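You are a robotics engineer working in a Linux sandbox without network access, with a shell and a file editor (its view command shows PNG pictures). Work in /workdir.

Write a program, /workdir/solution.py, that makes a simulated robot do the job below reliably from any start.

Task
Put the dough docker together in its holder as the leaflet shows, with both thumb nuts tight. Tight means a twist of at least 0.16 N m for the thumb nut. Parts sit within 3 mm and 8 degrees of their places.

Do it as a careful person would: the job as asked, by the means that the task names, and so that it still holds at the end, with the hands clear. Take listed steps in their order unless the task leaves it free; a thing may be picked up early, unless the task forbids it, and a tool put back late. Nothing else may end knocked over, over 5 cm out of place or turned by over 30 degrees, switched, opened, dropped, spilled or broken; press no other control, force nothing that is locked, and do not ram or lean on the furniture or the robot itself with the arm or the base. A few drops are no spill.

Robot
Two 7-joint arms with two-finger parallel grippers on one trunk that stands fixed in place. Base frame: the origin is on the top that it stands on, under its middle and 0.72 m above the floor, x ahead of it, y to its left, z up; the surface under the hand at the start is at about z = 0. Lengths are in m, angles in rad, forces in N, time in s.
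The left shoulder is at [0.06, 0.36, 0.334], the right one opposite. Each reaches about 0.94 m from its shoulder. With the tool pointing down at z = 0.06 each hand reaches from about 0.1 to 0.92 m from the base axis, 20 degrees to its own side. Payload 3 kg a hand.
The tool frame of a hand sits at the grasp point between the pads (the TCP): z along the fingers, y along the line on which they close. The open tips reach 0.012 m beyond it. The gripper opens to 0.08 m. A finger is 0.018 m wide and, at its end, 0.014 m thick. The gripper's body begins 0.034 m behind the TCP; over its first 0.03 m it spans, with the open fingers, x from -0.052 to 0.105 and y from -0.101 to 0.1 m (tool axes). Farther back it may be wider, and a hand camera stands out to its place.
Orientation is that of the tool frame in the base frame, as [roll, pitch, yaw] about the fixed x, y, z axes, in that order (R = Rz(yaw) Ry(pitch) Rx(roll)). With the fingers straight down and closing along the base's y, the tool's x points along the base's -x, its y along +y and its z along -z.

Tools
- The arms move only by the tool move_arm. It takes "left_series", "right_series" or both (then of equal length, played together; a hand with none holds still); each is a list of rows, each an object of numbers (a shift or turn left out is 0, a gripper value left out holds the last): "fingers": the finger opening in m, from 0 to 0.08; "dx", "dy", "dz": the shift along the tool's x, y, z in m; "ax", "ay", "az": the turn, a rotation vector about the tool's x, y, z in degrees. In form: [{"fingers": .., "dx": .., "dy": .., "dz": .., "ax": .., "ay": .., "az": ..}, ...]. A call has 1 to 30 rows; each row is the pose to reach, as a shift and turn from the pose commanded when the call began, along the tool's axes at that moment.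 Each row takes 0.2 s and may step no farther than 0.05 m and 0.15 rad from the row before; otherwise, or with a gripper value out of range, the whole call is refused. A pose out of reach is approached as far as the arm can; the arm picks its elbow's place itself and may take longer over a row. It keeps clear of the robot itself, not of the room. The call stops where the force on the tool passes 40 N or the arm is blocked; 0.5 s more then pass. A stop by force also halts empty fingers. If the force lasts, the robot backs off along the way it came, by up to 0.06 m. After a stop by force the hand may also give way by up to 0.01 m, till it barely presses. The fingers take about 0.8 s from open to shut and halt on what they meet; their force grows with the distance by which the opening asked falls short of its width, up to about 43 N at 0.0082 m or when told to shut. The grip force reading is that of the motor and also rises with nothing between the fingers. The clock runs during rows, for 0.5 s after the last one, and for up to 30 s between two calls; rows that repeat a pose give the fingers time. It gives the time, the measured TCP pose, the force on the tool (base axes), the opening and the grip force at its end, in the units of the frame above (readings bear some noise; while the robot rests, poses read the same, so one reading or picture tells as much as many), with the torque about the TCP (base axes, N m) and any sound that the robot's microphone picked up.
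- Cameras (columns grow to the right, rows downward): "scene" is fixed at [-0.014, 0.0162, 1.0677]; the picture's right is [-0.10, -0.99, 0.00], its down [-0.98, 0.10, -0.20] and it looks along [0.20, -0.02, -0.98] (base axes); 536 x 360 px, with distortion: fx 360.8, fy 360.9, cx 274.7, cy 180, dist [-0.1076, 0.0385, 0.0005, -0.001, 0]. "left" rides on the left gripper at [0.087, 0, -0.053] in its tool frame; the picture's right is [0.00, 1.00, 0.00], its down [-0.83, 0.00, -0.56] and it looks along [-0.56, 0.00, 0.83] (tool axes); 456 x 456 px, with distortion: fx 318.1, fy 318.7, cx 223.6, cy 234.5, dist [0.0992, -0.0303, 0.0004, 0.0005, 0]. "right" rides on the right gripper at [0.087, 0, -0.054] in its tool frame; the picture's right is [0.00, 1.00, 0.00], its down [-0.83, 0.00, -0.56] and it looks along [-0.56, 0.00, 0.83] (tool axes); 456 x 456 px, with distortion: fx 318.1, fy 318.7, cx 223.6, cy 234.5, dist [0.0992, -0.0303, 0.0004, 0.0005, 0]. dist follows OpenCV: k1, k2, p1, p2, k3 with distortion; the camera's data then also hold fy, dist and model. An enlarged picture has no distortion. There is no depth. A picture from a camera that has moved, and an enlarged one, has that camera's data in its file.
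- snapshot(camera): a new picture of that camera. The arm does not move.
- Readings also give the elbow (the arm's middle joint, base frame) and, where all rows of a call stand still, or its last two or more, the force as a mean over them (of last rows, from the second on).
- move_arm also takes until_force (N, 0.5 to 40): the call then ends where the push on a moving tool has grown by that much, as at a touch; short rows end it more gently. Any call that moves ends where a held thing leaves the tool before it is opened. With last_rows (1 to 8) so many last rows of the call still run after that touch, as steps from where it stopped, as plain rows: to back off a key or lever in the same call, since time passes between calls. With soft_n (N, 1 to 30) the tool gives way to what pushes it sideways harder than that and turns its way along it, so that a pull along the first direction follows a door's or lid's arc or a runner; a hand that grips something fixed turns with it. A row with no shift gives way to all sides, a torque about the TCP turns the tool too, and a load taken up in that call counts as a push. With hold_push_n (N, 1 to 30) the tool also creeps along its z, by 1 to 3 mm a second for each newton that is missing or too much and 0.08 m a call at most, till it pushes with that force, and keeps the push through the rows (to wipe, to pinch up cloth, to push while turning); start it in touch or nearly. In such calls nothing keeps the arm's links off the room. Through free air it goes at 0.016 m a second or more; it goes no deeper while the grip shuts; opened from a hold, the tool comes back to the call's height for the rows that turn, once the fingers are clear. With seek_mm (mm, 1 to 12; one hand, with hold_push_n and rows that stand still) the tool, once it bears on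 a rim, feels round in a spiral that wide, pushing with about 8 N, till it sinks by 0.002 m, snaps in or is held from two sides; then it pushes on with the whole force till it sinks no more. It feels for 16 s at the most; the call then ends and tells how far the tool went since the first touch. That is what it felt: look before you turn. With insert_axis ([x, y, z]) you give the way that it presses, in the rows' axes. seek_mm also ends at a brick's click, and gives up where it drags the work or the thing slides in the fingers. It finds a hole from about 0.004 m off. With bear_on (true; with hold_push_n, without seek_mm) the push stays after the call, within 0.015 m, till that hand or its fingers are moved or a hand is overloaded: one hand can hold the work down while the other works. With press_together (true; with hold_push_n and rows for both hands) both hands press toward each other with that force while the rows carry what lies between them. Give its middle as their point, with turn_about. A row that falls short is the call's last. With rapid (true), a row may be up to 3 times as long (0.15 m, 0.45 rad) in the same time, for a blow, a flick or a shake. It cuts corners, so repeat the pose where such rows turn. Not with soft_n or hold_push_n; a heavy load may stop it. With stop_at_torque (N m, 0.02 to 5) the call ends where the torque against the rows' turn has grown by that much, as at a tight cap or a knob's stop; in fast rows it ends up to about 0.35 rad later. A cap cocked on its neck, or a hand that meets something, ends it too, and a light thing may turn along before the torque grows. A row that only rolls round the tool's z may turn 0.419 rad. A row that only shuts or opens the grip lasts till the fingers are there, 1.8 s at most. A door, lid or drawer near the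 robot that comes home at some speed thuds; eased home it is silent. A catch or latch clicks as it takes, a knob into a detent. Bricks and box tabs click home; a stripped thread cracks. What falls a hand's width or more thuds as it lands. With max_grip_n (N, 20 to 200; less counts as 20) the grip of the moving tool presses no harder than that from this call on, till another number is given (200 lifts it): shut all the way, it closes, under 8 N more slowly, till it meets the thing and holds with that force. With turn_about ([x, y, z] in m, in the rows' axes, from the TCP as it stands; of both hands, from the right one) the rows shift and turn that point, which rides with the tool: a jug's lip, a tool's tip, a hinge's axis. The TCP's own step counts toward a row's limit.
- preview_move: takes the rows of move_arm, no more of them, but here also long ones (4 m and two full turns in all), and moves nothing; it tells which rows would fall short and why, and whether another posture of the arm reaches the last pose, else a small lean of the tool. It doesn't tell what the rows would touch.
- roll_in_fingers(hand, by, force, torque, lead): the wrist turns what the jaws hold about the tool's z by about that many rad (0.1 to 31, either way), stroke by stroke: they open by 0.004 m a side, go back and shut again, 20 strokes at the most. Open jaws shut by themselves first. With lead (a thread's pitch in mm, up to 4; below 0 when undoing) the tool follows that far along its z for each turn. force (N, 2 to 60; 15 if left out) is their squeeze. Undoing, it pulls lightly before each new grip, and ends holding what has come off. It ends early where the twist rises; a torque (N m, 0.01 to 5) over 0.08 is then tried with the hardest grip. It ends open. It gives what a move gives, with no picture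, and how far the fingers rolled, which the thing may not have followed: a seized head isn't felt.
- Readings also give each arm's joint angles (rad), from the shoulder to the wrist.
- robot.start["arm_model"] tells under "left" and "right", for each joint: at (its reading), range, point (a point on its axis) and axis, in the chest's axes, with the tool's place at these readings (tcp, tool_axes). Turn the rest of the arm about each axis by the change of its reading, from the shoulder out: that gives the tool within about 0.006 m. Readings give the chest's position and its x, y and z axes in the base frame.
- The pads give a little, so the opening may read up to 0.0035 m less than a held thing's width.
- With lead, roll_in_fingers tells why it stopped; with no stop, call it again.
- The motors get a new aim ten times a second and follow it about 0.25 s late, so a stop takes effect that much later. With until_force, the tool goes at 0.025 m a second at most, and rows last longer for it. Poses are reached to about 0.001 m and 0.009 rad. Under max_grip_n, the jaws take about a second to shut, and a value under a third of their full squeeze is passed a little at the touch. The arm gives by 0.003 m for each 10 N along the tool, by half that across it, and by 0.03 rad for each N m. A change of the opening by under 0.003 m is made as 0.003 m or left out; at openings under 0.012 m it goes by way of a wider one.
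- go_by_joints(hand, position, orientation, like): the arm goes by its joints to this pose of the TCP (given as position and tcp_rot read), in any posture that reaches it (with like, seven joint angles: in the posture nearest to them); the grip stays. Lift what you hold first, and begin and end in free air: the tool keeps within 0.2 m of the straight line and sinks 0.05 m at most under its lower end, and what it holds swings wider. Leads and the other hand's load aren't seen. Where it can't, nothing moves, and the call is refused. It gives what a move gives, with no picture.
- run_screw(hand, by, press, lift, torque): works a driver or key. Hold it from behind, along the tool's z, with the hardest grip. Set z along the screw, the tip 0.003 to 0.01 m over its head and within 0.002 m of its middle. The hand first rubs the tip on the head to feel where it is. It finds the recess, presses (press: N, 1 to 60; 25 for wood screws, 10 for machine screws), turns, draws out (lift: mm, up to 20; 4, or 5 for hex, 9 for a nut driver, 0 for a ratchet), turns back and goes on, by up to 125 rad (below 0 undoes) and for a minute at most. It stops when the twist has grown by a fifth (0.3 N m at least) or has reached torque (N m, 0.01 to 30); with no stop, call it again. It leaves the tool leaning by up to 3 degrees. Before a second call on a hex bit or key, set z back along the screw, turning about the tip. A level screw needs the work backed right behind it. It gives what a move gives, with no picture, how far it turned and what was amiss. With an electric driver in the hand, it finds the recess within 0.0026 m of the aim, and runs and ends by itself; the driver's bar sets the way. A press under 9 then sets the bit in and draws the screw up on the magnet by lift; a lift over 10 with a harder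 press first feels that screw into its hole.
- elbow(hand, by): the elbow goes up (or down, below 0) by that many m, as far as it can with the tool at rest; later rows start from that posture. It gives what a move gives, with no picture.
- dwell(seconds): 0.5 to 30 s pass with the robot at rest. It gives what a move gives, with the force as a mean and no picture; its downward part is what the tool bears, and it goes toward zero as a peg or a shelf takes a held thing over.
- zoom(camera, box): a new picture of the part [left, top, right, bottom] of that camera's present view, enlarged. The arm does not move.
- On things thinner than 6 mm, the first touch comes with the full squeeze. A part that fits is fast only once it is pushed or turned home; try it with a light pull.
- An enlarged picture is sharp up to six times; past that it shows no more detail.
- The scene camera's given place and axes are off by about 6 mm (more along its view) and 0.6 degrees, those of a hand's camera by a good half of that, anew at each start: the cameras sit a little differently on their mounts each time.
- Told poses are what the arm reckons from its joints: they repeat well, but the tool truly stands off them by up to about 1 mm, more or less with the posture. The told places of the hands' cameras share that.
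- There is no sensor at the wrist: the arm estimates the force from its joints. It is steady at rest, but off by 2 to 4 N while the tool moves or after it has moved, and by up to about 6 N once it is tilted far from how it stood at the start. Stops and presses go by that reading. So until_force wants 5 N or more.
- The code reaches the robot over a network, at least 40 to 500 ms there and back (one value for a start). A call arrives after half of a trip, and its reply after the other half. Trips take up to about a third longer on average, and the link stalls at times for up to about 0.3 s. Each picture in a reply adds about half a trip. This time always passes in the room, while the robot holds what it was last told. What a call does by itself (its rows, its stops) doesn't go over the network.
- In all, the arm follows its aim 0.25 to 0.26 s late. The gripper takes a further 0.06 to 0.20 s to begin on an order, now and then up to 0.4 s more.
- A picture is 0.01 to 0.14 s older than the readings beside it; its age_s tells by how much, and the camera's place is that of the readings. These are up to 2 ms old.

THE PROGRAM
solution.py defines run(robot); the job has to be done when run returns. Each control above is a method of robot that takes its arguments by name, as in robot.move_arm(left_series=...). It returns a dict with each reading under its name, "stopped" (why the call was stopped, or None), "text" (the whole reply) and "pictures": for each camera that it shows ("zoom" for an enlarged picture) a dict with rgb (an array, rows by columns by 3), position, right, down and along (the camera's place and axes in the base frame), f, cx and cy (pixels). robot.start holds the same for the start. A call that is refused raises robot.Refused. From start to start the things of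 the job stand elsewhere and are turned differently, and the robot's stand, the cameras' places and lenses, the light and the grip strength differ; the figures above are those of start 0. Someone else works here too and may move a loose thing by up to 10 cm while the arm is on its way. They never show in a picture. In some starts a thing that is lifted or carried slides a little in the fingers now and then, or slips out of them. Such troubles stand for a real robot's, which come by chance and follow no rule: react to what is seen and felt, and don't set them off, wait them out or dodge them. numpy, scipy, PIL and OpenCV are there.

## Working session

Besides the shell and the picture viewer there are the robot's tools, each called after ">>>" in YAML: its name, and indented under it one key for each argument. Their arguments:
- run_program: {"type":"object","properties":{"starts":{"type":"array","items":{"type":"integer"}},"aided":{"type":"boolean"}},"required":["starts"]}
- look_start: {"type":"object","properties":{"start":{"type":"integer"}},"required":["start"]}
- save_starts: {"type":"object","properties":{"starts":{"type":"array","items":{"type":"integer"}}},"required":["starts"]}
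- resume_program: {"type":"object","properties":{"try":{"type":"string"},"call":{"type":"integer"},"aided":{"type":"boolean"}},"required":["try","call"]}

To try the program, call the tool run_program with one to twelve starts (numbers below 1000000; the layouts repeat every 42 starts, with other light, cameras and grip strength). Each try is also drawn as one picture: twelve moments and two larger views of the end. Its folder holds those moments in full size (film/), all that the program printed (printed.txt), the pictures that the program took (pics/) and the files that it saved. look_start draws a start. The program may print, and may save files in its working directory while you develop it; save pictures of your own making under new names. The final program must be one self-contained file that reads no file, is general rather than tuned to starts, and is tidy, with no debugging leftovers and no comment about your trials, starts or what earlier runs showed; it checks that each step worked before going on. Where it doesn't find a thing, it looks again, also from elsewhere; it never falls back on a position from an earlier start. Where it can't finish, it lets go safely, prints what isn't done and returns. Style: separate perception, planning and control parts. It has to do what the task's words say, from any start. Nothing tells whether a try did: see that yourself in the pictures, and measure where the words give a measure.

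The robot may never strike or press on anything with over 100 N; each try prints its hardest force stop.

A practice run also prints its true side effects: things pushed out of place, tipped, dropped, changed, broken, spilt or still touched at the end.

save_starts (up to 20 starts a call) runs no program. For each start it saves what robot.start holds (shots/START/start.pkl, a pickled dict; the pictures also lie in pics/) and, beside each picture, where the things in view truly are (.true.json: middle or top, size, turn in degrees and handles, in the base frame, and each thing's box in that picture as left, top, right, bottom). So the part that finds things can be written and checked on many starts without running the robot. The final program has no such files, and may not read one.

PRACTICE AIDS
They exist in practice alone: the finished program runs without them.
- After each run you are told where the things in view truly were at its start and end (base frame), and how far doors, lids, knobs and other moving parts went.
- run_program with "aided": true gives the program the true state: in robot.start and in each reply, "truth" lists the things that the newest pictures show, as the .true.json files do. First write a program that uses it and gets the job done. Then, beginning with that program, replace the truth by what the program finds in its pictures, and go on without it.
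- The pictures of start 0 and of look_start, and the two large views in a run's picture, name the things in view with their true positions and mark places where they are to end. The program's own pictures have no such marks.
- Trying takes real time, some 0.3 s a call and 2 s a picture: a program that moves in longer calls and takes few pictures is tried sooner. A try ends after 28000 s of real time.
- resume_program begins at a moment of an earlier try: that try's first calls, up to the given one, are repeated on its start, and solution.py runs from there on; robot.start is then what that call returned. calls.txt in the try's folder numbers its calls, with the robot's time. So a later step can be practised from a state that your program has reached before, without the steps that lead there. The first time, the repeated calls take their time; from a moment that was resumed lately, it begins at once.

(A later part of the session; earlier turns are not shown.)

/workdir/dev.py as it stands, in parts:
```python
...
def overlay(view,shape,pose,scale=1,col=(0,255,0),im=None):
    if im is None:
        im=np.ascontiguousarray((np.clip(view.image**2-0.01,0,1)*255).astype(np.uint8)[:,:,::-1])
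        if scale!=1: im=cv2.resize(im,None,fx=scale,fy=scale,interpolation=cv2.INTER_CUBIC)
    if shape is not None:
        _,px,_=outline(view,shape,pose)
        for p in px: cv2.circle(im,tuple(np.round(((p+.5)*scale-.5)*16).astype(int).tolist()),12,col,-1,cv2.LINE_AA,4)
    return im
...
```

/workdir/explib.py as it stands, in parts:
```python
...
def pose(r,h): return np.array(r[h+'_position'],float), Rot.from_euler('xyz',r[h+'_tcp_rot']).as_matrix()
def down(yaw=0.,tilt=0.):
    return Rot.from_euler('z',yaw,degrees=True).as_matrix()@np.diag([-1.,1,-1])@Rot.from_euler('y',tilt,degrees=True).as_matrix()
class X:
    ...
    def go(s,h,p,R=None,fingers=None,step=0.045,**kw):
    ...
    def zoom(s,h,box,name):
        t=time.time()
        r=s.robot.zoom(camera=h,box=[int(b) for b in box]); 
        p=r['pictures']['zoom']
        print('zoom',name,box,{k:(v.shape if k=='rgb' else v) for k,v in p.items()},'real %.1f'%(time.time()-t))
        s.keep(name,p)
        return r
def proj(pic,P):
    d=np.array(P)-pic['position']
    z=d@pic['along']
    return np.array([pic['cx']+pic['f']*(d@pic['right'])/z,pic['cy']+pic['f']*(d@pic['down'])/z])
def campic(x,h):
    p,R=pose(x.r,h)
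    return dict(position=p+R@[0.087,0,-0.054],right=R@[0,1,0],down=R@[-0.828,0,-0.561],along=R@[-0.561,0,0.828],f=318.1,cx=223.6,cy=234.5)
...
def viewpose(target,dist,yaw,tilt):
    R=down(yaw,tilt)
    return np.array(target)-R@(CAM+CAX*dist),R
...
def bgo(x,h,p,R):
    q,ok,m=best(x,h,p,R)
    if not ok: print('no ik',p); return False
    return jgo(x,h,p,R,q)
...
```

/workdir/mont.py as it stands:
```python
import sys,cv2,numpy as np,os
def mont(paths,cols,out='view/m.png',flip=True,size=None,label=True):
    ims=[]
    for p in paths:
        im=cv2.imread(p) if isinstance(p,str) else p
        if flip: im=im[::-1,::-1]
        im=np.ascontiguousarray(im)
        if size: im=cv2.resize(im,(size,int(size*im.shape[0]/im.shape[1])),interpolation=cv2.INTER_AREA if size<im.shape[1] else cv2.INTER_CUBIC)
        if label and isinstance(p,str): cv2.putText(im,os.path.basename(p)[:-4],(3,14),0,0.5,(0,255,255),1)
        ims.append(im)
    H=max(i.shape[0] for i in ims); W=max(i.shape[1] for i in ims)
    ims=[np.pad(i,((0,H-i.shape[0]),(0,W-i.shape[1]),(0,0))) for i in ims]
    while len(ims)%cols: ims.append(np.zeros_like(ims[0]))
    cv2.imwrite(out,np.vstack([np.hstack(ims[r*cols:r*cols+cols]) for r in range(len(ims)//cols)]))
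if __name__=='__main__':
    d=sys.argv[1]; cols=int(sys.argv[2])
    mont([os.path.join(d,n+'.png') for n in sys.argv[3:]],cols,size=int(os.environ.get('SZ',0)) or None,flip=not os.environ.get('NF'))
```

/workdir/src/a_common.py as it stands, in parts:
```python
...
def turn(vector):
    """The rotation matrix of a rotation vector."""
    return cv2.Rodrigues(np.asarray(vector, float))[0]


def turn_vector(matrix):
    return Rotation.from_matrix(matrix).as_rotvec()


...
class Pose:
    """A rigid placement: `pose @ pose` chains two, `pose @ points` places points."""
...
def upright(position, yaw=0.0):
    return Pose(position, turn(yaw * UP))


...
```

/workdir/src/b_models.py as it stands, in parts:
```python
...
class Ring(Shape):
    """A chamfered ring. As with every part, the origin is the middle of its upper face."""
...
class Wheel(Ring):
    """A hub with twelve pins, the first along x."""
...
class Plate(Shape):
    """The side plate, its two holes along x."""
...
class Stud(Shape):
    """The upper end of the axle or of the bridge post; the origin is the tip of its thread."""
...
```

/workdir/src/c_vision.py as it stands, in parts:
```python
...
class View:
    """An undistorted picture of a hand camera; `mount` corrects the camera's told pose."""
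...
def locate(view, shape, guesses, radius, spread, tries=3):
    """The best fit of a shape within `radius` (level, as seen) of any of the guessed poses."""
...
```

```bash
cd /workdir && cat src/c_vision.py && cat dev.py && cat t1.py
```

```text
# ======================================================================================
# Perception: pictures, and fitting a shape to one
# ======================================================================================

class View:
    """An undistorted picture of a hand camera; `mount` corrects the camera's told pose."""

    def __init__(self, picture, mount):
        self.image = np.sqrt(np.asarray(picture["rgb"], np.float32) / 255 + 0.01)
        self.f = float(picture["f"])
        self.centre = np.array([picture["cx"], picture["cy"]], float)
        u, _, v = np.linalg.svd(np.c_[picture["right"], picture["down"], picture["along"]])
        self.told = Pose(picture["position"], u @ v)
        self.camera = self.told @ mount
        self.size = np.array(self.image.shape[1::-1])
        self._slopes = {}

    def project(self, points, camera=None):
        local = (camera or self.camera).inverse() @ points
        return self.centre + self.f * local[..., :2] / np.maximum(local[..., 2:], 1e-3)

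    def pixel_size(self, point):
        return (self.camera.inverse() @ point)[2] / self.f

    def inside(self, pixels, border=2):
        return np.all((pixels >= border) & (pixels <= self.size - 1 - border), axis=-1)

    def rays(self, pixels):
        flat = (np.asarray(pixels, float) - self.centre) / self.f
        return np.concatenate([flat, np.ones_like(flat[..., :1])], axis=-1) @ self.camera.R.T

    def on_level(self, pixels, z):
        """Where the sight lines of pixels meet the level plane at height z."""
        rays = self.rays(pixels)
        return self.camera.t + rays * (z - self.camera.t[2]) / rays[..., 2:]

    def plane_map(self, z):
        """The homography from (x, y) on the level plane at height z to pixels."""
        lens = np.array([[self.f, 0, self.centre[0]], [0, self.f, self.centre[1]], [0, 0, 1]])
        world = self.camera.inverse()
        return lens @ np.c_[world.R[:, :2], world @ (z * UP)]

    def slopes(self, blur):
        if blur not in self._slopes:
            self._slopes[blur] = Slopes(self.image, blur)
        return self._slopes[blur]


def sample(image, pixels):
    pixels = np.asarray(pixels, np.float32).reshape(len(pixels), -1, 2)
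    return cv2.remap(image, pixels, None, cv2.INTER_LINEAR, borderMode=cv2.BORDER_CONSTANT)


class Slopes:
    """The colour gradients of a picture.

    `field` holds each pixel's edge direction as a doubled angle, near unit length on any clear
    edge and near zero in grain, so that it depends on neither light nor the sign of the contrast.
    """

    def __init__(self, image, blur, valid=None):
        smooth = cv2.GaussianBlur(image, (0, 0), blur)
        self.dx, self.dy = (cv2.Scharr(smooth, cv2.CV_32F, *order, scale=blur / 32) for order in ((1, 0), (0, 1)))
        xx, yy, xy = ((a * b).sum(axis=2) for a, b in ((self.dx, self.dx), (self.dy, self.dy), (self.dx, self.dy)))
        energy = xx + yy
        self.grain = 8 * float(np.quantile(energy if valid is None else energy[valid], 0.3)) + 2e-5
        self.field = np.dstack([xx - yy, 2 * xy]) / (energy + self.grain)[..., None]

    def agreement(self, pixels, normals):
        """How well the picture's edges run like a model's: 1 at best, about 0 by chance."""
        return (sample(self.field, pixels)[:, 0] * doubled(normals)).sum(axis=1)

    def nearest_edges(self, pixels, normals, reach):
        """For each point, the offset of the likeliest edge along its normal, and a weight."""
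        steps = np.arange(-np.ceil(reach) - 1, np.ceil(reach) + 2)
        probes = pixels[:, None] + steps[:, None] * normals[:, None]
        dx, dy = sample(self.dx, probes), sample(self.dy, probes)
        nx, ny = normals[:, 0, None, None], normals[:, 1, None, None]
        across, along = ((dx * nx + dy * ny) ** 2).sum(axis=2), ((dy * nx - dx * ny) ** 2).sum(axis=2)
        before, here, after = (np.sqrt(across[:, i:len(steps) - 2 + i]) for i in range(3))
        clear = (across / (across + 4 * along + self.grain))[:, 1:-1] * ((here >= before) & (here > after))
        best = np.argmax(clear * here ** 0.3 * np.exp(-0.5 * (steps[1:-1] / (0.6 * reach)) ** 2), axis=1)
        before, here, after, weight = (a[np.arange(len(best)), best] for a in (before, here, after, clear))
        fraction = 0.5 * (after - before) / np.maximum(2 * here - before - after, 1e-9)
        return steps[1:-1][best] + np.clip(fraction, -0.5, 0.5), weight


def doubled(normals):
    return np.c_[normals[:, 0] ** 2 - normals[:, 1] ** 2, 2 * normals[:, 0] * normals[:, 1]]


def outline(view, shape, pose):
    """The shape's edge points in the picture: their places in space, pixels and unit normals."""
    points, tangents = shape.edges(pose.inverse() @ view.camera.t)
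    points, tangents = pose @ points, tangents @ pose.R.T
    pixels = view.project(points)
    along = view.project(points + 1e-4 * tangents) - pixels
    normals = along[:, ::-1] * (-1, 1) / (np.linalg.norm(along, axis=1, keepdims=True) + 1e-12)
    return points, pixels, normals


def match_map(field, pixels, normals, anchor):
    """The mean agreement of an outline, for its anchor put on each pixel of an edge field."""
    offsets = pixels - anchor
    low = np.minimum(np.floor(offsets.min(axis=0)), 0).astype(int)
    size = np.maximum(np.floor(offsets.max(axis=0)), 0).astype(int) - low + 2
    corner = np.floor(offsets).astype(int)
    part = offsets - corner
    kernel = np.zeros((size[1], size[0], 2), np.float32)
    for step in ((0, 0), (0, 1), (1, 0), (1, 1)):
        share = np.prod(np.where(step, part, 1 - part), axis=1, keepdims=True)
        column, row = (corner + step - low).T
        np.add.at(kernel, (row, column), share * doubled(normals) / len(pixels))
    return sum(cv2.filter2D(np.ascontiguousarray(field[..., i]), -1, kernel[..., i], anchor=tuple((-low).tolist()),
                            borderType=cv2.BORDER_CONSTANT) for i in range(2))


@dataclass
class Fit:
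    pose: Pose
    score: float


def fit_score(view, shape, pose):
    _, pixels, normals = outline(view, shape, pose)
    return float(view.slopes(1.5).agreement(pixels, normals).mean())


def refine(view, shape, pose, prior, spread, reaches=(6, 4, 3, 2, 2)):
    """Draws a pose onto the picture's edges; `spread` (3 shifts, 3 turns) ties it to `prior`."""
    for reach in reaches:
        points, pixels, normals = outline(view, shape, pose)
        offsets, weights = view.slopes(1.5).nearest_edges(pixels, normals, reach)
        weights = weights * view.inside(pixels, reach + 2) * 40 / len(points)
        moves = [np.broadcast_to(axis, points.shape) for axis in np.eye(3)]
        moves += [np.cross(axis, points - pose.t) for axis in np.eye(3)]
        jacobian = np.array([((view.project(points + 1e-5 * m) - pixels) * normals).sum(axis=1) for m in moves]).T / 1e-5
        drift = np.r_[pose.t - prior.t, turn_vector(pose.R @ prior.R.T)]
        stiffness = np.diag(np.asarray(spread, float) ** -2)
        step = np.zeros(6)
        for _ in range(4):
            trust = weights / (1 + ((offsets - jacobian @ step) / (0.35 * reach)) ** 2)
            weighted = jacobian.T * trust
            step = np.linalg.solve(weighted @ jacobian + stiffness, weighted @ offsets - stiffness @ drift)
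        pose = pose.turned(step[3:]).shifted(step[:3])
    return Fit(pose, fit_score(view, shape, pose))


def locate(view, shape, guesses, radius, spread, tries=3):
    """The best fit of a shape within `radius` (level, as seen) of any of the guessed poses."""
    pixel = view.pixel_size(guesses[0].t)
    shrink = int(np.clip(round(0.25 * MM / pixel), 1, 3))
    field = Slopes(cv2.resize(view.image, None, fx=1 / shrink, fy=1 / shrink, interpolation=cv2.INTER_AREA), 1.0).field
    grid = np.dstack(np.meshgrid(np.arange(field.shape[1]), np.arange(field.shape[0]))) * shrink + (shrink - 1) / 2
    starts = []
    for guess in guesses:
        _, pixels, normals = outline(view, shape, guess)
        anchor = view.project(guess.t)
        scores = match_map(field, pixels / shrink, normals, anchor / shrink)
        scores[np.linalg.norm(grid - anchor, axis=2) > radius / pixel + shrink] = -1
        peaks = (scores == cv2.dilate(scores, np.ones((3, 3), np.uint8))) & (scores > max(0.75 * scores.max(), -1))
        starts += [(score, guess, spot) for score, spot in zip(scores[peaks], grid[peaks])]
    fits = [Fit(guesses[0], -1.0)]
    for _, guess, spot in sorted(starts, key=lambda start: -start[0])[:tries]:
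        moved = Pose(view.on_level(spot, guess.t[2]), guess.R)
        fits.append(refine(view, shape, moved, moved, spread))
    return max(fits, key=lambda fit: fit.score)
import glob,pickle,numpy as np,cv2,sys,os
for _f in sorted(glob.glob('/workdir/src/*.py')): exec(compile(open(_f).read(),_f,'exec'))
from mont import mont
def overlay(view,shape,pose,scale=1,col=(0,255,0),im=None):
    if im is None:
        im=np.ascontiguousarray((np.clip(view.image**2-0.01,0,1)*255).astype(np.uint8)[:,:,::-1])
        if scale!=1: im=cv2.resize(im,None,fx=scale,fy=scale,interpolation=cv2.INTER_CUBIC)
    if shape is not None:
        _,px,_=outline(view,shape,pose)
        for p in px: cv2.circle(im,tuple(np.round(((p+.5)*scale-.5)*16).astype(int).tolist()),12,col,-1,cv2.LINE_AA,4)
    return im
def undist(p):
    if 'dist' not in p: return p
    K=np.array([[p['f'],0,p['cx']],[0,p['fy'],p['cy']],[0,0,1]]); K2=np.array([[330.9,0,224.0],[0,330.9,234.2],[0,0,1]])
    q=dict(p); q['rgb']=cv2.undistort(p['rgb'],K,np.array(p['dist']),None,K2); q.update(f=330.9,cx=224.0,cy=234.2); return q
from dev import *
import time
M=Pose(np.array([2.18,0.39,-1.92])*MM,turn([0.1*DEG,0,0]))
def V(n): return View(pickle.load(open('runs/'+n+'.pkl','rb'))['pic'],M)
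S=dict(collar=Ring(12.5,9),spacer=Ring(11,10),wheel=Wheel(19,9,mouth=0.6),nut=Nut(),plate=Plate(),A=Stud(5,0.7,40),B=Stud(9,0.3,35))
P=dict(nut=[0.251,-0.089,0.016,0],plate=[0.315,-0.106,0.009,57],wheel=[0.407,-0.135,0.009,64],spacer=[0.409,-0.275,0.010,0],collar=[0.134,-0.079,0.009,0],A=[0.2304,0.0206,0.1634,0],B=[0.2818,0.0202,0.1633,0])
ims=[]
for k,n in [('collar','006_start0/collar_a'),('spacer','006_start0/spacer_a'),('wheel','006_start0/wheel_a'),('nut','006_start0/nut_a'),('plate','006_start0/plate_a'),('wheel','008_start0/wheel0'),('nut','008_start0/nut0'),('plate','008_start0/plate0'),('A','007_start0/A1'),('A','007_start0/A2'),('B','007_start0/B1'),('B','007_start0/B3')]:
    v=V(n); t=time.time()
    f=locate(v,S[k],[upright(P[k][:3],P[k][3]*DEG)],0.01,[.01,.01,.0005,.002,.002,.1])
    print(k,np.round(f.pose.t*1000,2),np.round(turn_vector(f.pose.R)/DEG,1),'%.2f'%f.score,'%.2fs'%(time.time()-t))
    ims.append(overlay(v,S[k],f.pose))
mont(ims,4)
```

```bash
cd /workdir && cat explib.py && cat mont.py && cat tri.py
```

```text
import numpy as np, cv2, time, pickle
from scipy.spatial.transform import Rotation as Rot
def pose(r,h): return np.array(r[h+'_position'],float), Rot.from_euler('xyz',r[h+'_tcp_rot']).as_matrix()
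def down(yaw=0.,tilt=0.):
    return Rot.from_euler('z',yaw,degrees=True).as_matrix()@np.diag([-1.,1,-1])@Rot.from_euler('y',tilt,degrees=True).as_matrix()
class X:
    def __init__(s,robot): s.robot=robot; s.r=robot.start; s.n=0
    def rows(s,h,p,R,step=0.045,astep=0.14,fingers=None):
        p0,R0=pose(s.r,h)
        d=R0.T@(np.array(p)-p0); rv=Rot.from_matrix(R0.T@R).as_rotvec()
        n=int(max(1,np.ceil(np.linalg.norm(d)/step),np.ceil(np.linalg.norm(rv)/astep)))
        out=[]
        for i in range(1,n+1):
            a=np.degrees(rv)*i/n; q=d*i/n
            row=dict(dx=q[0],dy=q[1],dz=q[2],ax=a[0],ay=a[1],az=a[2])
            if fingers is not None: row['fingers']=fingers
            out.append({k:float(v) for k,v in row.items()})
        return out
    def go(s,h,p,R=None,fingers=None,step=0.045,**kw):
        if R is None: R=pose(s.r,h)[1]
        while True:
            rows=s.rows(h,p,R,fingers=fingers,step=step)
            t=time.time()
            s.r=s.robot.move_arm(**{h+'_series':rows[:30]},**kw)
            if len(rows)<=30 or s.r['stopped']: break
        q,Q=pose(s.r,h)
        print('go',h,np.round(p,4),'err',np.round((q-p)*1000,1),np.round(np.degrees(Rot.from_matrix(Q@R.T).as_rotvec()),2),'stop',s.r['stopped'],'t',s.r['time_s'],'F',s.r[h+'_wrist_force'],'w',s.r[h+'_grip_width'],'q',s.r[h+'_joint angles'],'real %.1f'%(time.time()-t),list(s.r['pictures']))
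        return s.r
    def look(s,h,target,dist,yaw,elev):
        R=down(yaw,0)
        # camera axis is 34 deg off the tool's z
        R=down(yaw,elev)
        c=np.array([0.087,0,-0.053]); a=np.array([-0.56,0,0.828])
        return s.go(h,np.array(target)-R@(c+a*dist),R)
    def keep(s,name,pic):
        pickle.dump(dict(pic={k:v for k,v in pic.items()},r={k:v for k,v in s.r.items() if k!='pictures'}),open(name+'.pkl','wb'))
        cv2.imwrite(name+'.png',np.asarray(pic['rgb'])[:,:,::-1])
    def snap(s,h,name):
        s.r=s.robot.snapshot(camera=h); s.keep(name,s.r['pictures'][h])
    def zoom(s,h,box,name):
        t=time.time()
        r=s.robot.zoom(camera=h,box=[int(b) for b in box]); 
        p=r['pictures']['zoom']
        print('zoom',name,box,{k:(v.shape if k=='rgb' else v) for k,v in p.items()},'real %.1f'%(time.time()-t))
        s.keep(name,p)
        return r
def proj(pic,P):
    d=np.array(P)-pic['position']
    z=d@pic['along']
    return np.array([pic['cx']+pic['f']*(d@pic['right'])/z,pic['cy']+pic['f']*(d@pic['down'])/z])
def campic(x,h):
    p,R=pose(x.r,h)
    return dict(position=p+R@[0.087,0,-0.054],right=R@[0,1,0],down=R@[-0.828,0,-0.561],along=R@[-0.561,0,0.828],f=318.1,cx=223.6,cy=234.5)
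def zat(x,h,P,half,name):
    u=proj(campic(x,h),P)
    u=np.clip(u,half,456-half)
    x.zoom(h,[u[0]-half,u[1]-half,u[0]+half,u[1]+half],name)
def rodr(a,t):
    K=np.array([[0,-a[2],a[1]],[a[2],0,-a[0]],[-a[1],a[0],0]])
    return np.eye(3)+np.sin(t)*K+(1-np.cos(t))*K@K
class Kin:
    def __init__(s,start,h):
        m=start['arm_model'][h]; c=np.array(start['chest position'])
        s.at=np.array(m['at']); s.lim=np.array(m['range']); s.pt=np.array(m['point'])+c
        s.ax=np.array(m['axis']); s.ax/=np.linalg.norm(s.ax,axis=1)[:,None]
        s.tcp=np.array(m['tcp'])+c; s.R=np.array(m['tool_axes']).T
    def fk(s,q):
        R=np.eye(3); t=np.zeros(3); A=[];P=[]
        for i in range(7):
            A.append(R@s.ax[i]); P.append(R@s.pt[i]+t)
            Q=rodr(s.ax[i],q[i]-s.at[i]); t=t+R@(s.pt[i]-Q@s.pt[i]); R=R@Q
        return R@s.tcp+t,R@s.R,np.array(A),np.array(P)
    def ik(s,p,R,q0,it=150):
        q=np.array(q0,float); mid=s.lim.mean(1); half=(s.lim[:,1]-s.lim[:,0])/2
        for k in range(it):
            pp,RR,A,P=s.fk(q)
            e=np.r_[p-pp,0.3*Rot.from_matrix(R@RR.T).as_rotvec()]
            J=np.vstack([np.cross(A,pp-P).T,0.3*A.T])
            Ji=J.T@np.linalg.inv(J@J.T+1e-4*np.eye(6))
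            g=-(0.3*(np.maximum(0,q-s.lim[:,1]+0.4)-np.maximum(0,s.lim[:,0]+0.4-q))+0.02*(q-q0))*(k<it-20)
            dq=Ji@e+(np.eye(7)-Ji@J)@g
            dq*=min(1,0.3/np.abs(dq).max())
            q=np.clip(q+dq,s.lim[:,0],s.lim[:,1])
        return q,np.linalg.norm(e),np.minimum(q-s.lim[:,0],s.lim[:,1]-q).min()
def jgo(x,h,p,R,like=None):
    kw={} if like is None else dict(like=[float(v) for v in like])
    t=time.time()
    try: x.r=x.robot.go_by_joints(hand=h,position=[float(v) for v in p],orientation=[float(v) for v in Rot.from_matrix(R).as_euler('xyz')],**kw)
    except x.robot.Refused as e:
        print('REFUSED',e); return False
    q,Q=pose(x.r,h)
    print('jgo',h,np.round(p,4),'err',np.round((q-p)*1000,1),np.round(np.degrees(Rot.from_matrix(Q@R.T).as_rotvec()),2),'stop',x.r['stopped'],'t',x.r['time_s'],'q',x.r[h+'_joint angles'],'like',None if like is None else np.round(like,2),'real %.1f'%(time.time()-t))
    return True
CAM=np.array([0.0866,0,-0.0538]); CAX=np.array([-0.5625,0,0.8268])
def viewpose(target,dist,yaw,tilt):
    R=down(yaw,tilt)
    return np.array(target)-R@(CAM+CAX*dist),R
def best(x,h,p,R):
    k=Kin(x.robot.start,h); out=[]
    sg=1
    for q0 in ([0.2,0,0.1,2.1,0,1.0,0.3],[-0.3,-0.7,1.0,2.5,0.8,1.0,-0.5],[1.2,0.3,-0.5,2.4,0,0.6,0],[0.8,0,0,2.4,0,0.7,-2]):
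        q,e,m=k.ik(p,R,np.array(q0,float))
        out.append((e>1e-3,-min(m,0.3),np.abs(q[2]),tuple(q)))
    o=min(out)
    return np.array(o[3]),not o[0],-o[1]
def bgo(x,h,p,R):
    q,ok,m=best(x,h,p,R)
    if not ok: print('no ik',p); return False
    return jgo(x,h,p,R,q)
def brief(r): return ' | '.join(l for l in r['text'].split('\n') if not l.startswith(('left_','chest')) and 'elbow' not in l)
def grip(x,h,w,**kw):
    x.r=x.robot.move_arm(**{h+'_series':[dict(fingers=w)]},**kw)
    print('grip',w,x.r[h+'_grip_width'],x.r[h+'_grip_force'],x.r['time_s'],[l for l in x.r['text'].split('\n') if not l.startswith(('left','chest','right','time'))])
def truth(x,name,near):
    r=x.robot.snapshot(camera='scene')
    T=[t for t in r['truth'] if t['name']==name] if isinstance(r['truth'],list) else [t for t in r['truth']['things'] if t['name']==name]
    T.sort(key=lambda t:np.linalg.norm(np.array(t['centre'])-near))
    print('truth',T[:1])
def extra(r): return [l for l in r['text'].split('\n') if not l.startswith(('left','chest','right','time'))]
def tr(x,h,name,near):
    r=x.robot.zoom(camera=h,box=[120,240,330,450])
    T=[t for t in r['truth'] if t['name']==name]
    T.sort(key=lambda t:np.linalg.norm(np.array(t['centre'])-near))
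    return [(t['centre'],t['yaw'],t['tilt']) for t in T[:1]]
import sys,cv2,numpy as np,os
def mont(paths,cols,out='view/m.png',flip=True,size=None,label=True):
    ims=[]
    for p in paths:
        im=cv2.imread(p) if isinstance(p,str) else p
        if flip: im=im[::-1,::-1]
        im=np.ascontiguousarray(im)
        if size: im=cv2.resize(im,(size,int(size*im.shape[0]/im.shape[1])),interpolation=cv2.INTER_AREA if size<im.shape[1] else cv2.INTER_CUBIC)
        if label and isinstance(p,str): cv2.putText(im,os.path.basename(p)[:-4],(3,14),0,0.5,(0,255,255),1)
        ims.append(im)
    H=max(i.shape[0] for i in ims); W=max(i.shape[1] for i in ims)
    ims=[np.pad(i,((0,H-i.shape[0]),(0,W-i.shape[1]),(0,0))) for i in ims]
    while len(ims)%cols: ims.append(np.zeros_like(ims[0]))
    cv2.imwrite(out,np.vstack([np.hstack(ims[r*cols:r*cols+cols]) for r in range(len(ims)//cols)]))
if __name__=='__main__':
    d=sys.argv[1]; cols=int(sys.argv[2])
    mont([os.path.join(d,n+'.png') for n in sys.argv[3:]],cols,size=int(os.environ.get('SZ',0)) or None,flip=not os.environ.get('NF'))
import pickle,numpy as np
from scipy.optimize import least_squares
from scipy.spatial.transform import Rotation as Rot
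d='runs/007_start0/'
def L(n): return pickle.load(open(d+n+'.pkl','rb'))['pic']
obs={'A':[(269,181),(278,157),(269,163),(266,189),(243,195),(253,207),(259,225)],'B':[(301,184),(302,159),(282,153),(294,211),(248,160),(252,251),(292,224)]}
def cam(p,c):
    R=np.array([p['right'],p['down'],p['along']]).T
    U,_,V=np.linalg.svd(R); R=U@V
    return p['position']+R@c[:3],R@Rot.from_rotvec(c[3:]).as_matrix()
def pr(p,c,P):
    t,R=cam(p,c); q=R.T@(P-t)
    return np.array([455-(p['cx']+p['f']*q[0]/q[2]),455-(p['cy']+p['f']*q[1]/q[2])]),q[2]/p['f']
pics={k:[L(k+str(i)) for i in range(7)] for k in 'AB'}
def res(x):
    r=[]
    for j,k in enumerate('AB'):
        for i in range(7):
            u,s=pr(pics[k][i],x[:6],x[6+3*j:9+3*j]); r+=list((u-obs[k][i])*s*1000)
    return np.r_[r,x[:3]/0.003*0.2,x[3:6]/0.006*0.2]
s=least_squares(res,np.r_[np.zeros(6),0.228,0.02,0.163,0.278,0.02,0.163])
print(np.round(s.x[:3]*1000,2),np.round(np.degrees(s.x[3:6]),2),np.round(s.x[6:],4)); print(np.round(s.fun[:28].reshape(-1,2),2).T)
C=s.x[:6]
def onz(n,u,z):
    p=L(n); t,R=cam(p,C); r=R@[(455-u[0]-p['cx'])/p['f'],(455-u[1]-p['cy'])/p['f'],1]
    return t+r*(z-t[2])/r[2]
def ony(n,u,y):
    p=L(n); t,R=cam(p,C); r=R@[(455-u[0]-p['cx'])/p['f'],(455-u[1]-p['cy'])/p['f'],1]
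    return t+r*(y-t[1])/r[1]
if __name__=='__main__':
  y=s.x[7]
  for n,u in [('A1',(255,157)),('A1',(300,157)),('A1',(245,178)),('A1',(313,178)),('A1',(239,348)),('A1',(344,348)),('B1',(186,336)),('B1',(379,345)),('V1',(205,387)),('V1',(277,390)),('V1',(295,318)),('V1',(330,303)),('V1',(330,338))]:
    print(n,u,np.round(ony(n,u,y),4))
  for n,u,z in [('V6',(168,184),.02),('V6',(168,260),.02),('V6',(299,184),.02),('V6',(299,260),.02),('V6',(408,186),.01),('V6',(408,261),.01),('V6',(452,222),.082),('V6',(378,190),.09),('V6',(408,255),.09),('V6',(45,235),.05),('V6',(10,235),.1),('A6',(167,71),.02),('A6',(164,389),.02),('B6',(313,70),.02),('B6',(310,389),.02)]:
    print(n,u,np.round(onz(n,u,z),4))
```

```bash
cd /workdir && python3 t1.py && ls start0 start0/pics runs/012_start0 runs/008_start0 runs/006_start0 runs/005_start0 | head -150
```

```text
collar [134.53 -77.34   8.1 ] [-0.1  0.   0.1] 0.93 0.04s
spacer [ 410.07 -274.92    9.13] [-0.   0.1 -3.3] 0.94 0.04s
wheel [ 407.36 -134.55    8.71] [ 0.   0.  63.5] 0.84 0.05s
nut [251.7  -87.05  14.46] [-0.   0.   0.1] 0.67 0.04s
plate [ 315.42 -107.12    9.27] [ 0.  -0.  55.9] 0.50 0.08s
wheel [ 407.19 -134.57    8.74] [ 0.   0.  63.3] 0.76 0.08s
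nut [252.46 -86.89  14.27] [-0.1  0.  -0.1] 0.78 0.04s
plate [ 315.26 -106.99    9.33] [ 0.  -0.  56.2] 0.54 0.08s
A [230.33  22.   162.78] [0.  0.  0.4] 0.51 0.04s
A [230.42  20.78 163.19] [0.1 0.  0.6] 0.66 0.03s
B [282.2   22.19 162.41] [ 0.   0.  -0.4] 0.74 0.04s
B [281.78  20.39 163.14] [0.  0.  2.5] 0.84 0.04s
runs/005_start0:
calls.txt
film
film.png
pics
printed.txt
s4.pkl
s4.png
solution.py
z0.pkl
z0.png
z1.pkl
z1.png
z2.pkl
z2.png
z3.pkl
z3.png
z4.pkl
z4.png

runs/006_start0:
F0.pkl
F0.png
F1.pkl
F1.png
F2.pkl
F2.png
F3.pkl
F3.png
L0.pkl
L0.png
L00.pkl
L00.png
L01.pkl
L01.png
L02.pkl
L02.png
L10.pkl
L10.png
L11.pkl
L11.png
L12.pkl
L12.png
L20.pkl
L20.png
L21.pkl
L21.png
L22.pkl
L22.png
calls.txt
collar_a.pkl
collar_a.png
film
film.png
nut_a.pkl
nut_a.png
pics
plate_a.pkl
plate_a.png
printed.txt
solution.py
spacer_a.pkl
spacer_a.png
wheel_a.pkl
wheel_a.png

runs/008_start0:
calls.txt
collar0.pkl
collar0.png
collar1.pkl
collar1.png
collar2.pkl
collar2.png
collar3.pkl
collar3.png
collar4.pkl
collar4.png
film
film.png
nut0.pkl
nut0.png
nut1.pkl
nut1.png
nut2.pkl
nut2.png
pics
plate0.pkl
plate0.png
plate1.pkl
plate1.png
plate2.pkl
plate2.png
plate3.pkl
plate3.png
printed.txt
solution.py
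wheel0.pkl
wheel0.png
wheel1.pkl
wheel1.png
wheel2.pkl
wheel2.png
wheel3.pkl
wheel3.png
wheel4.pkl
wheel4.png

runs/012_start0:
calls.txt
film
film.png
log.pkl
pics
printed.txt
solution.py

start0:
pics

start0/pics:
000_left.json
000_left.png
000_right.json
000_right.png
000_scene.json
000_scene.png
```

View /workdir/start0/pics/000_scene.png

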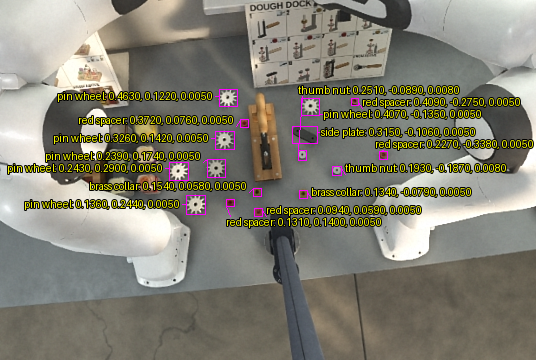

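```bash
cd /workdir && python3 mont.py runs/006_start0 3 L00 L01 L02 L10 L11 L12 L20 L21 L22 && cp view/m.png view/leaf.png && python3 t1.py >/dev/null && cp view/m.png view/fits.png
```

```text
(no output)
```

View /workdir/view/leaf.png

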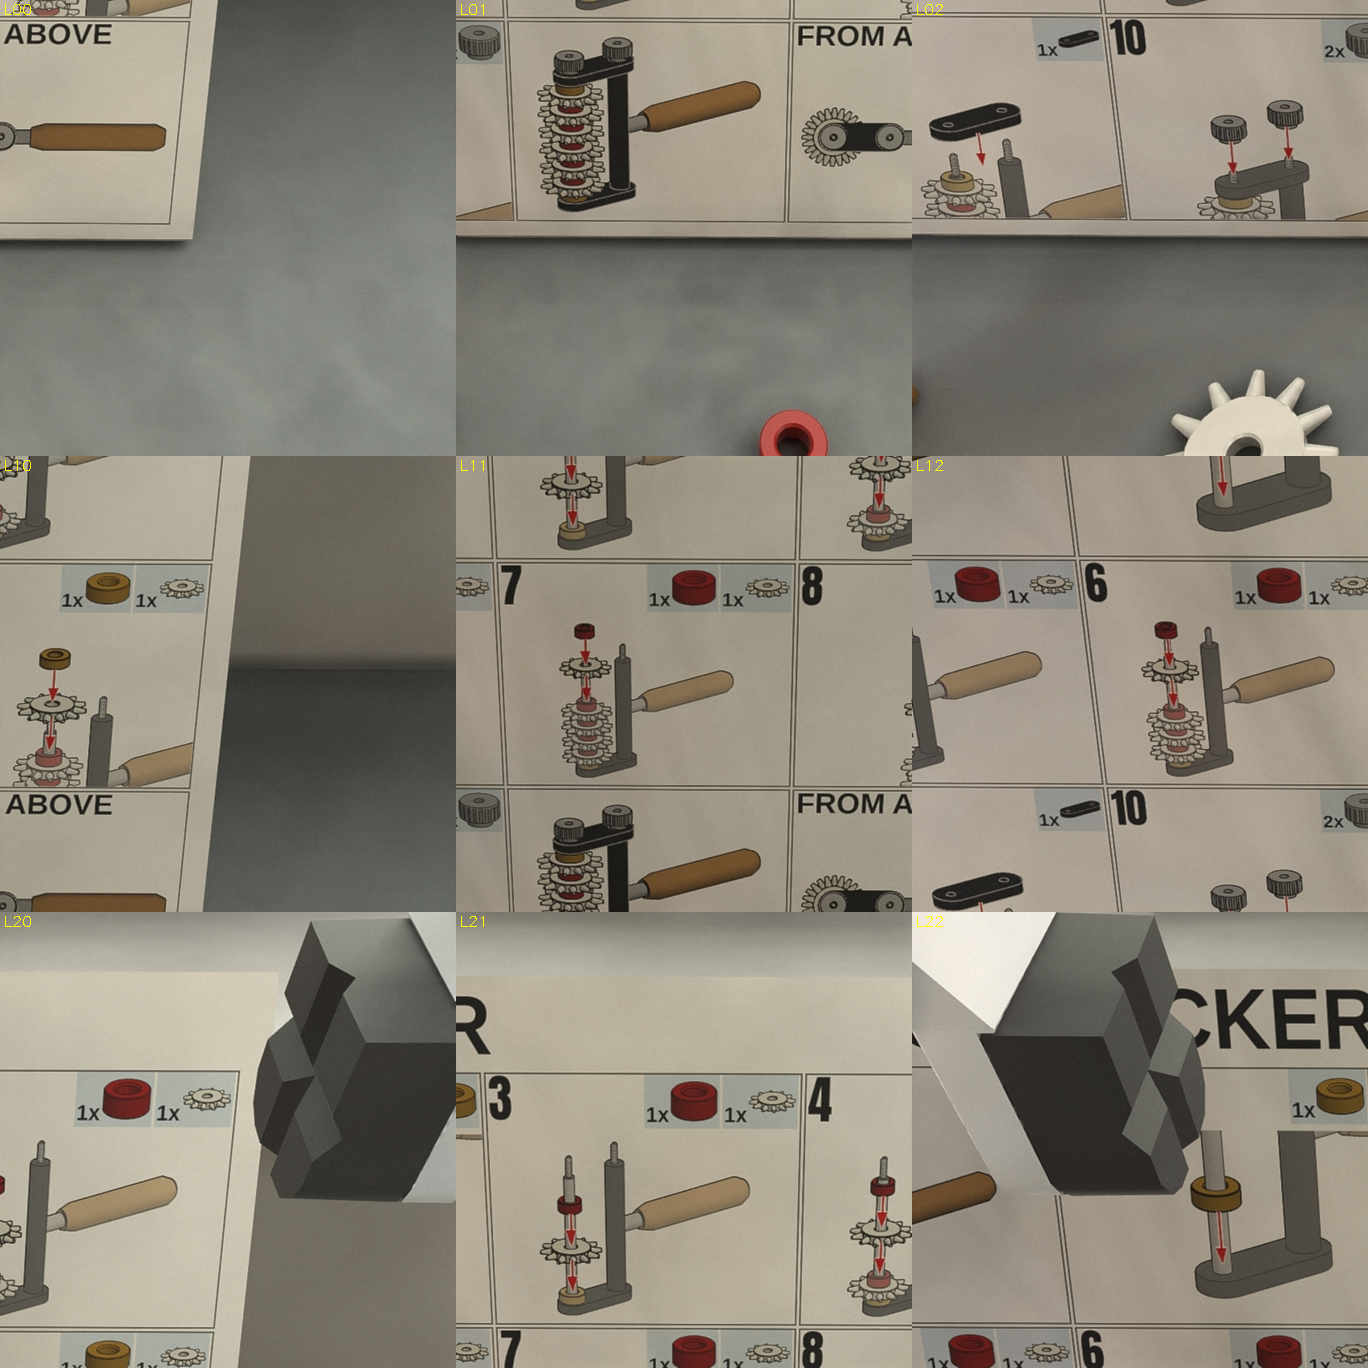

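```bash
cd /workdir && python3 -c "
import cv2,numpy as np
im=cv2.imread('runs/006_start0/L01.png')[::-1,::-1]
a=cv2.resize(im[95:180,335:420],None,fx=9,fy=9,interpolation=cv2.INTER_CUBIC)
b=cv2.resize(im[40:215,70:190],None,fx=765/175,fy=765/175,interpolation=cv2.INTER_CUBIC)
cv2.imwrite('view/m.png',np.hstack([a,b[:765]]))
"
```

```text
(no output)
```

View /workdir/view/m.png

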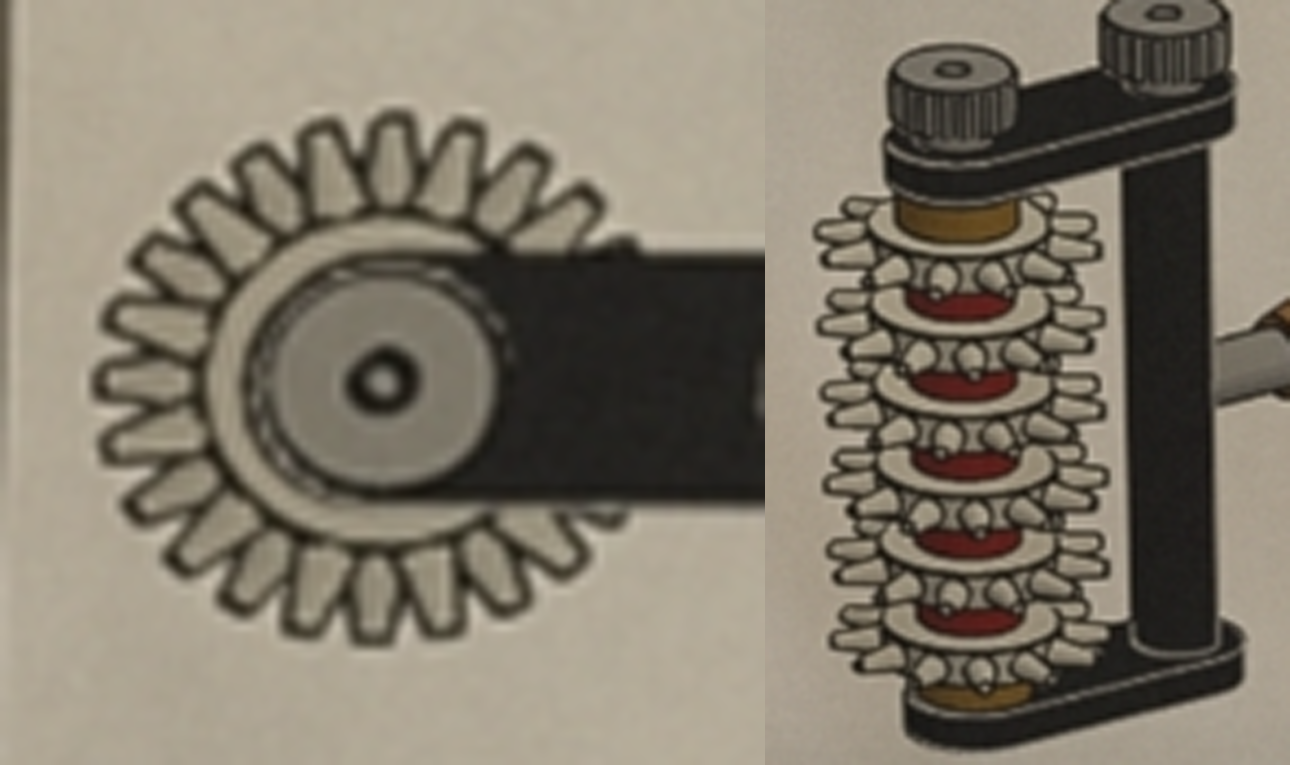

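```bash
cd /workdir && cp explib.py solution.py && cat >> solution.py <<'EOF'

import io,contextlib
def run(robot):
    x=X(robot); log=[]; h='right'
    with contextlib.redirect_stdout(io.StringIO()):
        bgo(x,'left',np.array([0.25,0.68,0.48]),down(60,0))
        def shot(tag,P,half):
            u=proj(campic(x,h),P); u=np.clip(u,half,456-half)
            r=robot.zoom(camera=h,box=[int(b) for b in (u[0]-half,u[1]-half,u[0]+half,u[1]+half)])
            log.append(dict(tag=tag,pic=r['pictures']['zoom'],truth=r.get('truth'),r={k:v for k,v in x.r.items() if k!='pictures'}))
        A=np.array([0.2304,0.0206,0.1634]); B=np.array([0.2818,0.0202,0.1633]); M=(A+B)/2
        first=True
        for yaw,tilt,d in [(0,0,0.15),(40,0,0.15),(40,30,0.14),(-40,0,0.15),(-40,30,0.14),(0,30,0.2)]:
            p,R=viewpose(M,d,yaw,tilt)
            if first: bgo(x,h,p,R); first=False
            else: x.go(h,p,R)
            shot('A',A-[0,0,0.012],50); shot('B',B-[0,0,0.012],50)
        P=dict(nut=[0.251,-0.089,0.012],plate=[0.315,-0.106,0.009],wheel=[0.407,-0.135,0.009],spacer=[0.409,-0.275,0.010],nut2=[0.193,-0.187,0.012],collar=[0.134,-0.079,0.009])
        for k,T in P.items():
            T=np.array(T)
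            p,R=pose(x.r,h); x.go(h,[p[0],p[1],0.27],R)
            first=True
            views=[(0,0,0.16),(35,0,0.15),(35,30,0.16),(-30,30,0.2),(-20,5,0.22)] if k not in('collar','nut2') else [(90,0,0.2),(70,0,0.18),(90,30,0.2),(110,20,0.22)]
            if k in ('nut','plate'): views=[(0,0,0.2),(-15,0,0.18),(0,30,0.2),(20,20,0.3),(-20,5,0.3)]
            for yaw,tilt,d in views:
                p,R=viewpose(T,d,yaw,tilt)
                if first:
                    bgo(x,h,np.array([p[0],p[1],0.27]),R); first=False
                x.go(h,p,R,until_force=None) if False else x.go(h,p,R)
                rad=dict(plate=0.045,wheel=0.036).get(k,0.02)
                shot(k,T,max(38,int(318*rad/d)+4))
    pickle.dump(log,open('log.pkl','wb'))
    print('done',len(log))
EOF
```

```text
(no output)
```

>>> run_program:
  starts: [0]
  aided: true

```text
start 0: the program ran to its end; ended at 93 s after 86 calls; force stops 0; side effects: none; picture: runs/013_start0/film.png
truly, at the start (base frame, m): brass collar middle [0.154, 0.058, 0.005], turned 38.0 degrees; pin wheel middle [0.239, 0.174, 0.005], turned 106.0 degrees; red spacer middle [0.131, 0.14, 0.005], turned -85.0 degrees; pin wheel middle [0.136, 0.244, 0.005], turned 179.0 degrees; red spacer middle [0.372, 0.076, 0.005], turned 97.0 degrees; pin wheel middle [0.326, 0.142, 0.005], turned -2.0 degrees; red spacer middle [0.409, -0.275, 0.005], turned 20.0 degrees; pin wheel middle [0.407, -0.135, 0.005], turned 64.0 degrees; red spacer middle [0.094, 0.059, 0.005], turned 17.0 degrees; pin wheel middle [0.463, 0.122, 0.005], turned -86.0 degrees; red spacer middle [0.227, -0.338, 0.005], turned -142.0 degrees; pin wheel middle [0.243, 0.29, 0.005], turned 68.0 degrees; brass collar middle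 [0.134, -0.079, 0.005], turned 123.0 degrees; side plate middle [0.315, -0.106, 0.005], turned 147.0 degrees; thumb nut middle [0.193, -0.187, 0.008], turned -100.0 degrees; thumb nut middle [0.251, -0.089, 0.008], turned -168.0 degrees
truly, at the end (base frame, m): brass collar middle [0.154, 0.058, 0.005], turned 38.0 degrees; pin wheel middle [0.239, 0.174, 0.005], turned 106.0 degrees; red spacer middle [0.131, 0.14, 0.005], turned -85.0 degrees; pin wheel middle [0.136, 0.244, 0.005], turned 179.0 degrees; red spacer middle [0.372, 0.076, 0.005], turned 97.0 degrees; pin wheel middle [0.326, 0.142, 0.005], turned -2.0 degrees; red spacer middle [0.409, -0.275, 0.005], turned 20.0 degrees; pin wheel middle [0.407, -0.135, 0.005], turned 64.0 degrees; red spacer middle [0.094, 0.059, 0.005], turned 17.0 degrees; pin wheel middle [0.463, 0.122, 0.005], turned -86.0 degrees; red spacer middle [0.227, -0.338, 0.005], turned -142.0 degrees; pin wheel middle [0.243, 0.29, 0.005], turned 68.0 degrees; brass collar middle [0.134, -0.079, 0.005], turned 123.0 degrees; side plate middle [0.315, -0.106, 0.005], turned 147.0 degrees; thumb nut middle [0.193, -0.187, 0.008], turned -100.0 degrees; thumb nut middle [0.251, -0.089, 0.008], turned -168.0 degrees
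done 40
```

```bash
cd /workdir && cat > cal.py <<'EOF'
from dev import *
log=pickle.load(open('runs/013_start0/log.pkl','rb'))
M=Pose(np.array([2.18,0.39,-1.92])*MM,turn([0.1*DEG,0,0]))
S=dict(collar=Ring(12.5,9),spacer=Ring(11,10),wheel=Wheel(19,9,mouth=0.6),nut=Nut(),plate=Plate(),A=Stud(5,0.7,40),B=Stud(9,0.3,35)); S['nut2']=S['nut']
P=dict(nut2=[0.193,-0.187,0.016,0],nut=[0.251,-0.089,0.016,0],plate=[0.315,-0.106,0.009,57],wheel=[0.407,-0.135,0.009,64],spacer=[0.409,-0.275,0.010,0],collar=[0.134,-0.079,0.009,0],A=[0.2304,0.0206,0.1634,0],B=[0.2818,0.0202,0.1633,0])
ims=[]
for e in log:
    k=e['tag']; v=View(e['pic'],M)
    f=locate(v,S[k],[upright(P[k][:3],P[k][3]*DEG)],0.01,[.01,.01,.0003,.002,.002,.1])
    print(k,np.round(f.pose.t*1000,2),np.round(turn_vector(f.pose.R)/DEG,1),'%.2f'%f.score,round(v.f),np.round(v.camera.t,3))
    ims.append(overlay(v,S[k],f.pose))
mont(ims,8,size=228)
EOF
python3 cal.py
```

```text
A [230.96  20.9  163.38] [-0.  -0.   0.2] 0.83 1454 [0.171 0.023 0.289]
B [282.25  20.56 163.23] [-0.  -0.  -0.2] 0.84 1454 [0.171 0.023 0.289]
A [230.6   20.92 163.43] [0.  0.  1.3] 0.69 1460 [ 0.19  -0.031  0.29 ]
B [281.85  20.37 163.19] [ 0.  -0.  -0.2] 0.76 1459 [ 0.19  -0.031  0.29 ]
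A [230.42  20.67 163.42] [-0.   0.  -1.1] 0.68 1460 [0.247 0.016 0.305]
B [281.79  20.37 163.27] [-0.  -0.  -1.7] 0.78 1459 [0.247 0.016 0.305]
A [230.77  20.56 163.3 ] [-0.1  0.  -1.5] 0.73 1459 [0.193 0.078 0.29 ]
B [282.34  20.25 163.24] [-0. -0. -0.] 0.85 1459 [0.193 0.078 0.29 ]
A [230.66  20.73 163.42] [-0.   0.   3.1] 0.66 1459 [0.25  0.03  0.306]
B [281.98  20.61 163.28] [-0.  -0.  -0.9] 0.80 1460 [0.25  0.03  0.306]
A [230.92  20.67 163.37] [ 0.   0.  -1.1] 0.58 1454 [0.241 0.023 0.365]
B [281.7   20.14 163.32] [-0.   0.  -1.7] 0.72 1454 [0.242 0.023 0.365]
nut [252.04 -89.06  15.71] [-0.  0. -2.] 0.86 1910 [ 0.138 -0.086  0.179]
nut [252.24 -88.95  15.71] [ 0.   0.  -4.7] 0.85 1861 [ 0.153 -0.06   0.163]
nut [251.57 -89.15  15.87] [-0.  -0.   5.9] 0.61 1910 [ 0.237 -0.086  0.215]
nut [251.31 -89.63  15.92] [-0.   0.  -2.7] 0.81 1910 [ 0.181 -0.112  0.306]
nut [251.22 -89.37  15.87] [ 0.   0.  -0.8] 0.85 1912 [ 0.113 -0.036  0.275]
plate [ 314.98 -104.98    9.01] [-0.  -0.  56.2] 0.52 972 [ 0.202 -0.104  0.177]
plate [ 315.23 -104.64    9.02] [-0.  -0.  56.3] 0.54 880 [ 0.218 -0.076  0.16 ]
plate [ 314.93 -105.34    9.  ] [ 0.  -0.  57.4] 0.39 972 [ 0.299 -0.102  0.212]
plate [ 315.09 -106.58    8.92] [-0.   0.  56.2] 0.47 1426 [ 0.245 -0.129  0.302]
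plate [ 314.5  -105.63    9.01] [-0.  -0.  56.3] 0.55 1426 [ 0.178 -0.053  0.274]
wheel [ 407.07 -134.55    8.95] [ 0.   0.  63.5] 0.89 972 [ 0.316 -0.133  0.144]
wheel [ 407.09 -134.19    8.96] [-0.   0.  63.5] 0.84 912 [ 0.336 -0.182  0.135]
wheel [ 406.65 -134.82    9.01] [ 0.  -0.  63.6] 0.93 972 [ 0.395 -0.139  0.172]
wheel [ 406.43 -134.79    9.01] [-0.  -0.  63.6] 0.94 1193 [ 0.396 -0.126  0.21 ]
wheel [ 406.89 -134.81    8.98] [ 0.   0.  63.6] 0.92 1300 [ 0.306 -0.095  0.203]
spacer [ 409.7  -274.65    9.66] [-0.   0.  -0.2] 0.97 1689 [ 0.318 -0.272  0.145]
spacer [ 409.39 -274.34    9.61] [-0.   0.  -0.4] 0.95 1579 [ 0.338 -0.322  0.137]
spacer [ 409.01 -274.92    9.56] [0.  0.  0.6] 0.91 1689 [ 0.398 -0.279  0.172]
spacer [ 409.07 -275.32    9.77] [-0.   0.  -0.2] 0.92 1910 [ 0.398 -0.267  0.213]
spacer [ 409.36 -275.5     9.83] [ 0.   0.  -0.3] 0.97 1912 [ 0.309 -0.236  0.205]
nut2 [ 193.67 -186.05   15.9 ] [-0.   0.  -1.5] 0.55 1941 [ 0.209 -0.296  0.238]
nut2 [ 193.79 -186.06   15.91] [-0.  -0.  -1.1] 0.55 1890 [ 0.209 -0.294  0.237]
nut2 [ 193.07 -186.73   15.94] [ 0.  -0.   2.2] 0.54 1912 [ 0.193 -0.215  0.217]
nut2 [ 193.23 -186.63   15.98] [-0.   0.   2.3] 0.48 1912 [ 0.21  -0.238  0.228]
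collar [134.7  -77.89   8.66] [-0.  0. -0.] 0.93 1912 [ 0.132 -0.192  0.177]
collar [134.12 -78.03   8.65] [-0.   0.  -0.9] 0.95 1863 [ 0.097 -0.174  0.16 ]
collar [134.48 -78.67   8.76] [0.  0.  0.5] 0.94 1912 [ 0.131 -0.093  0.212]
collar [134.63 -78.4    8.81] [-0.  -0.   1.4] 0.95 1912 [ 0.151 -0.129  0.224]
```

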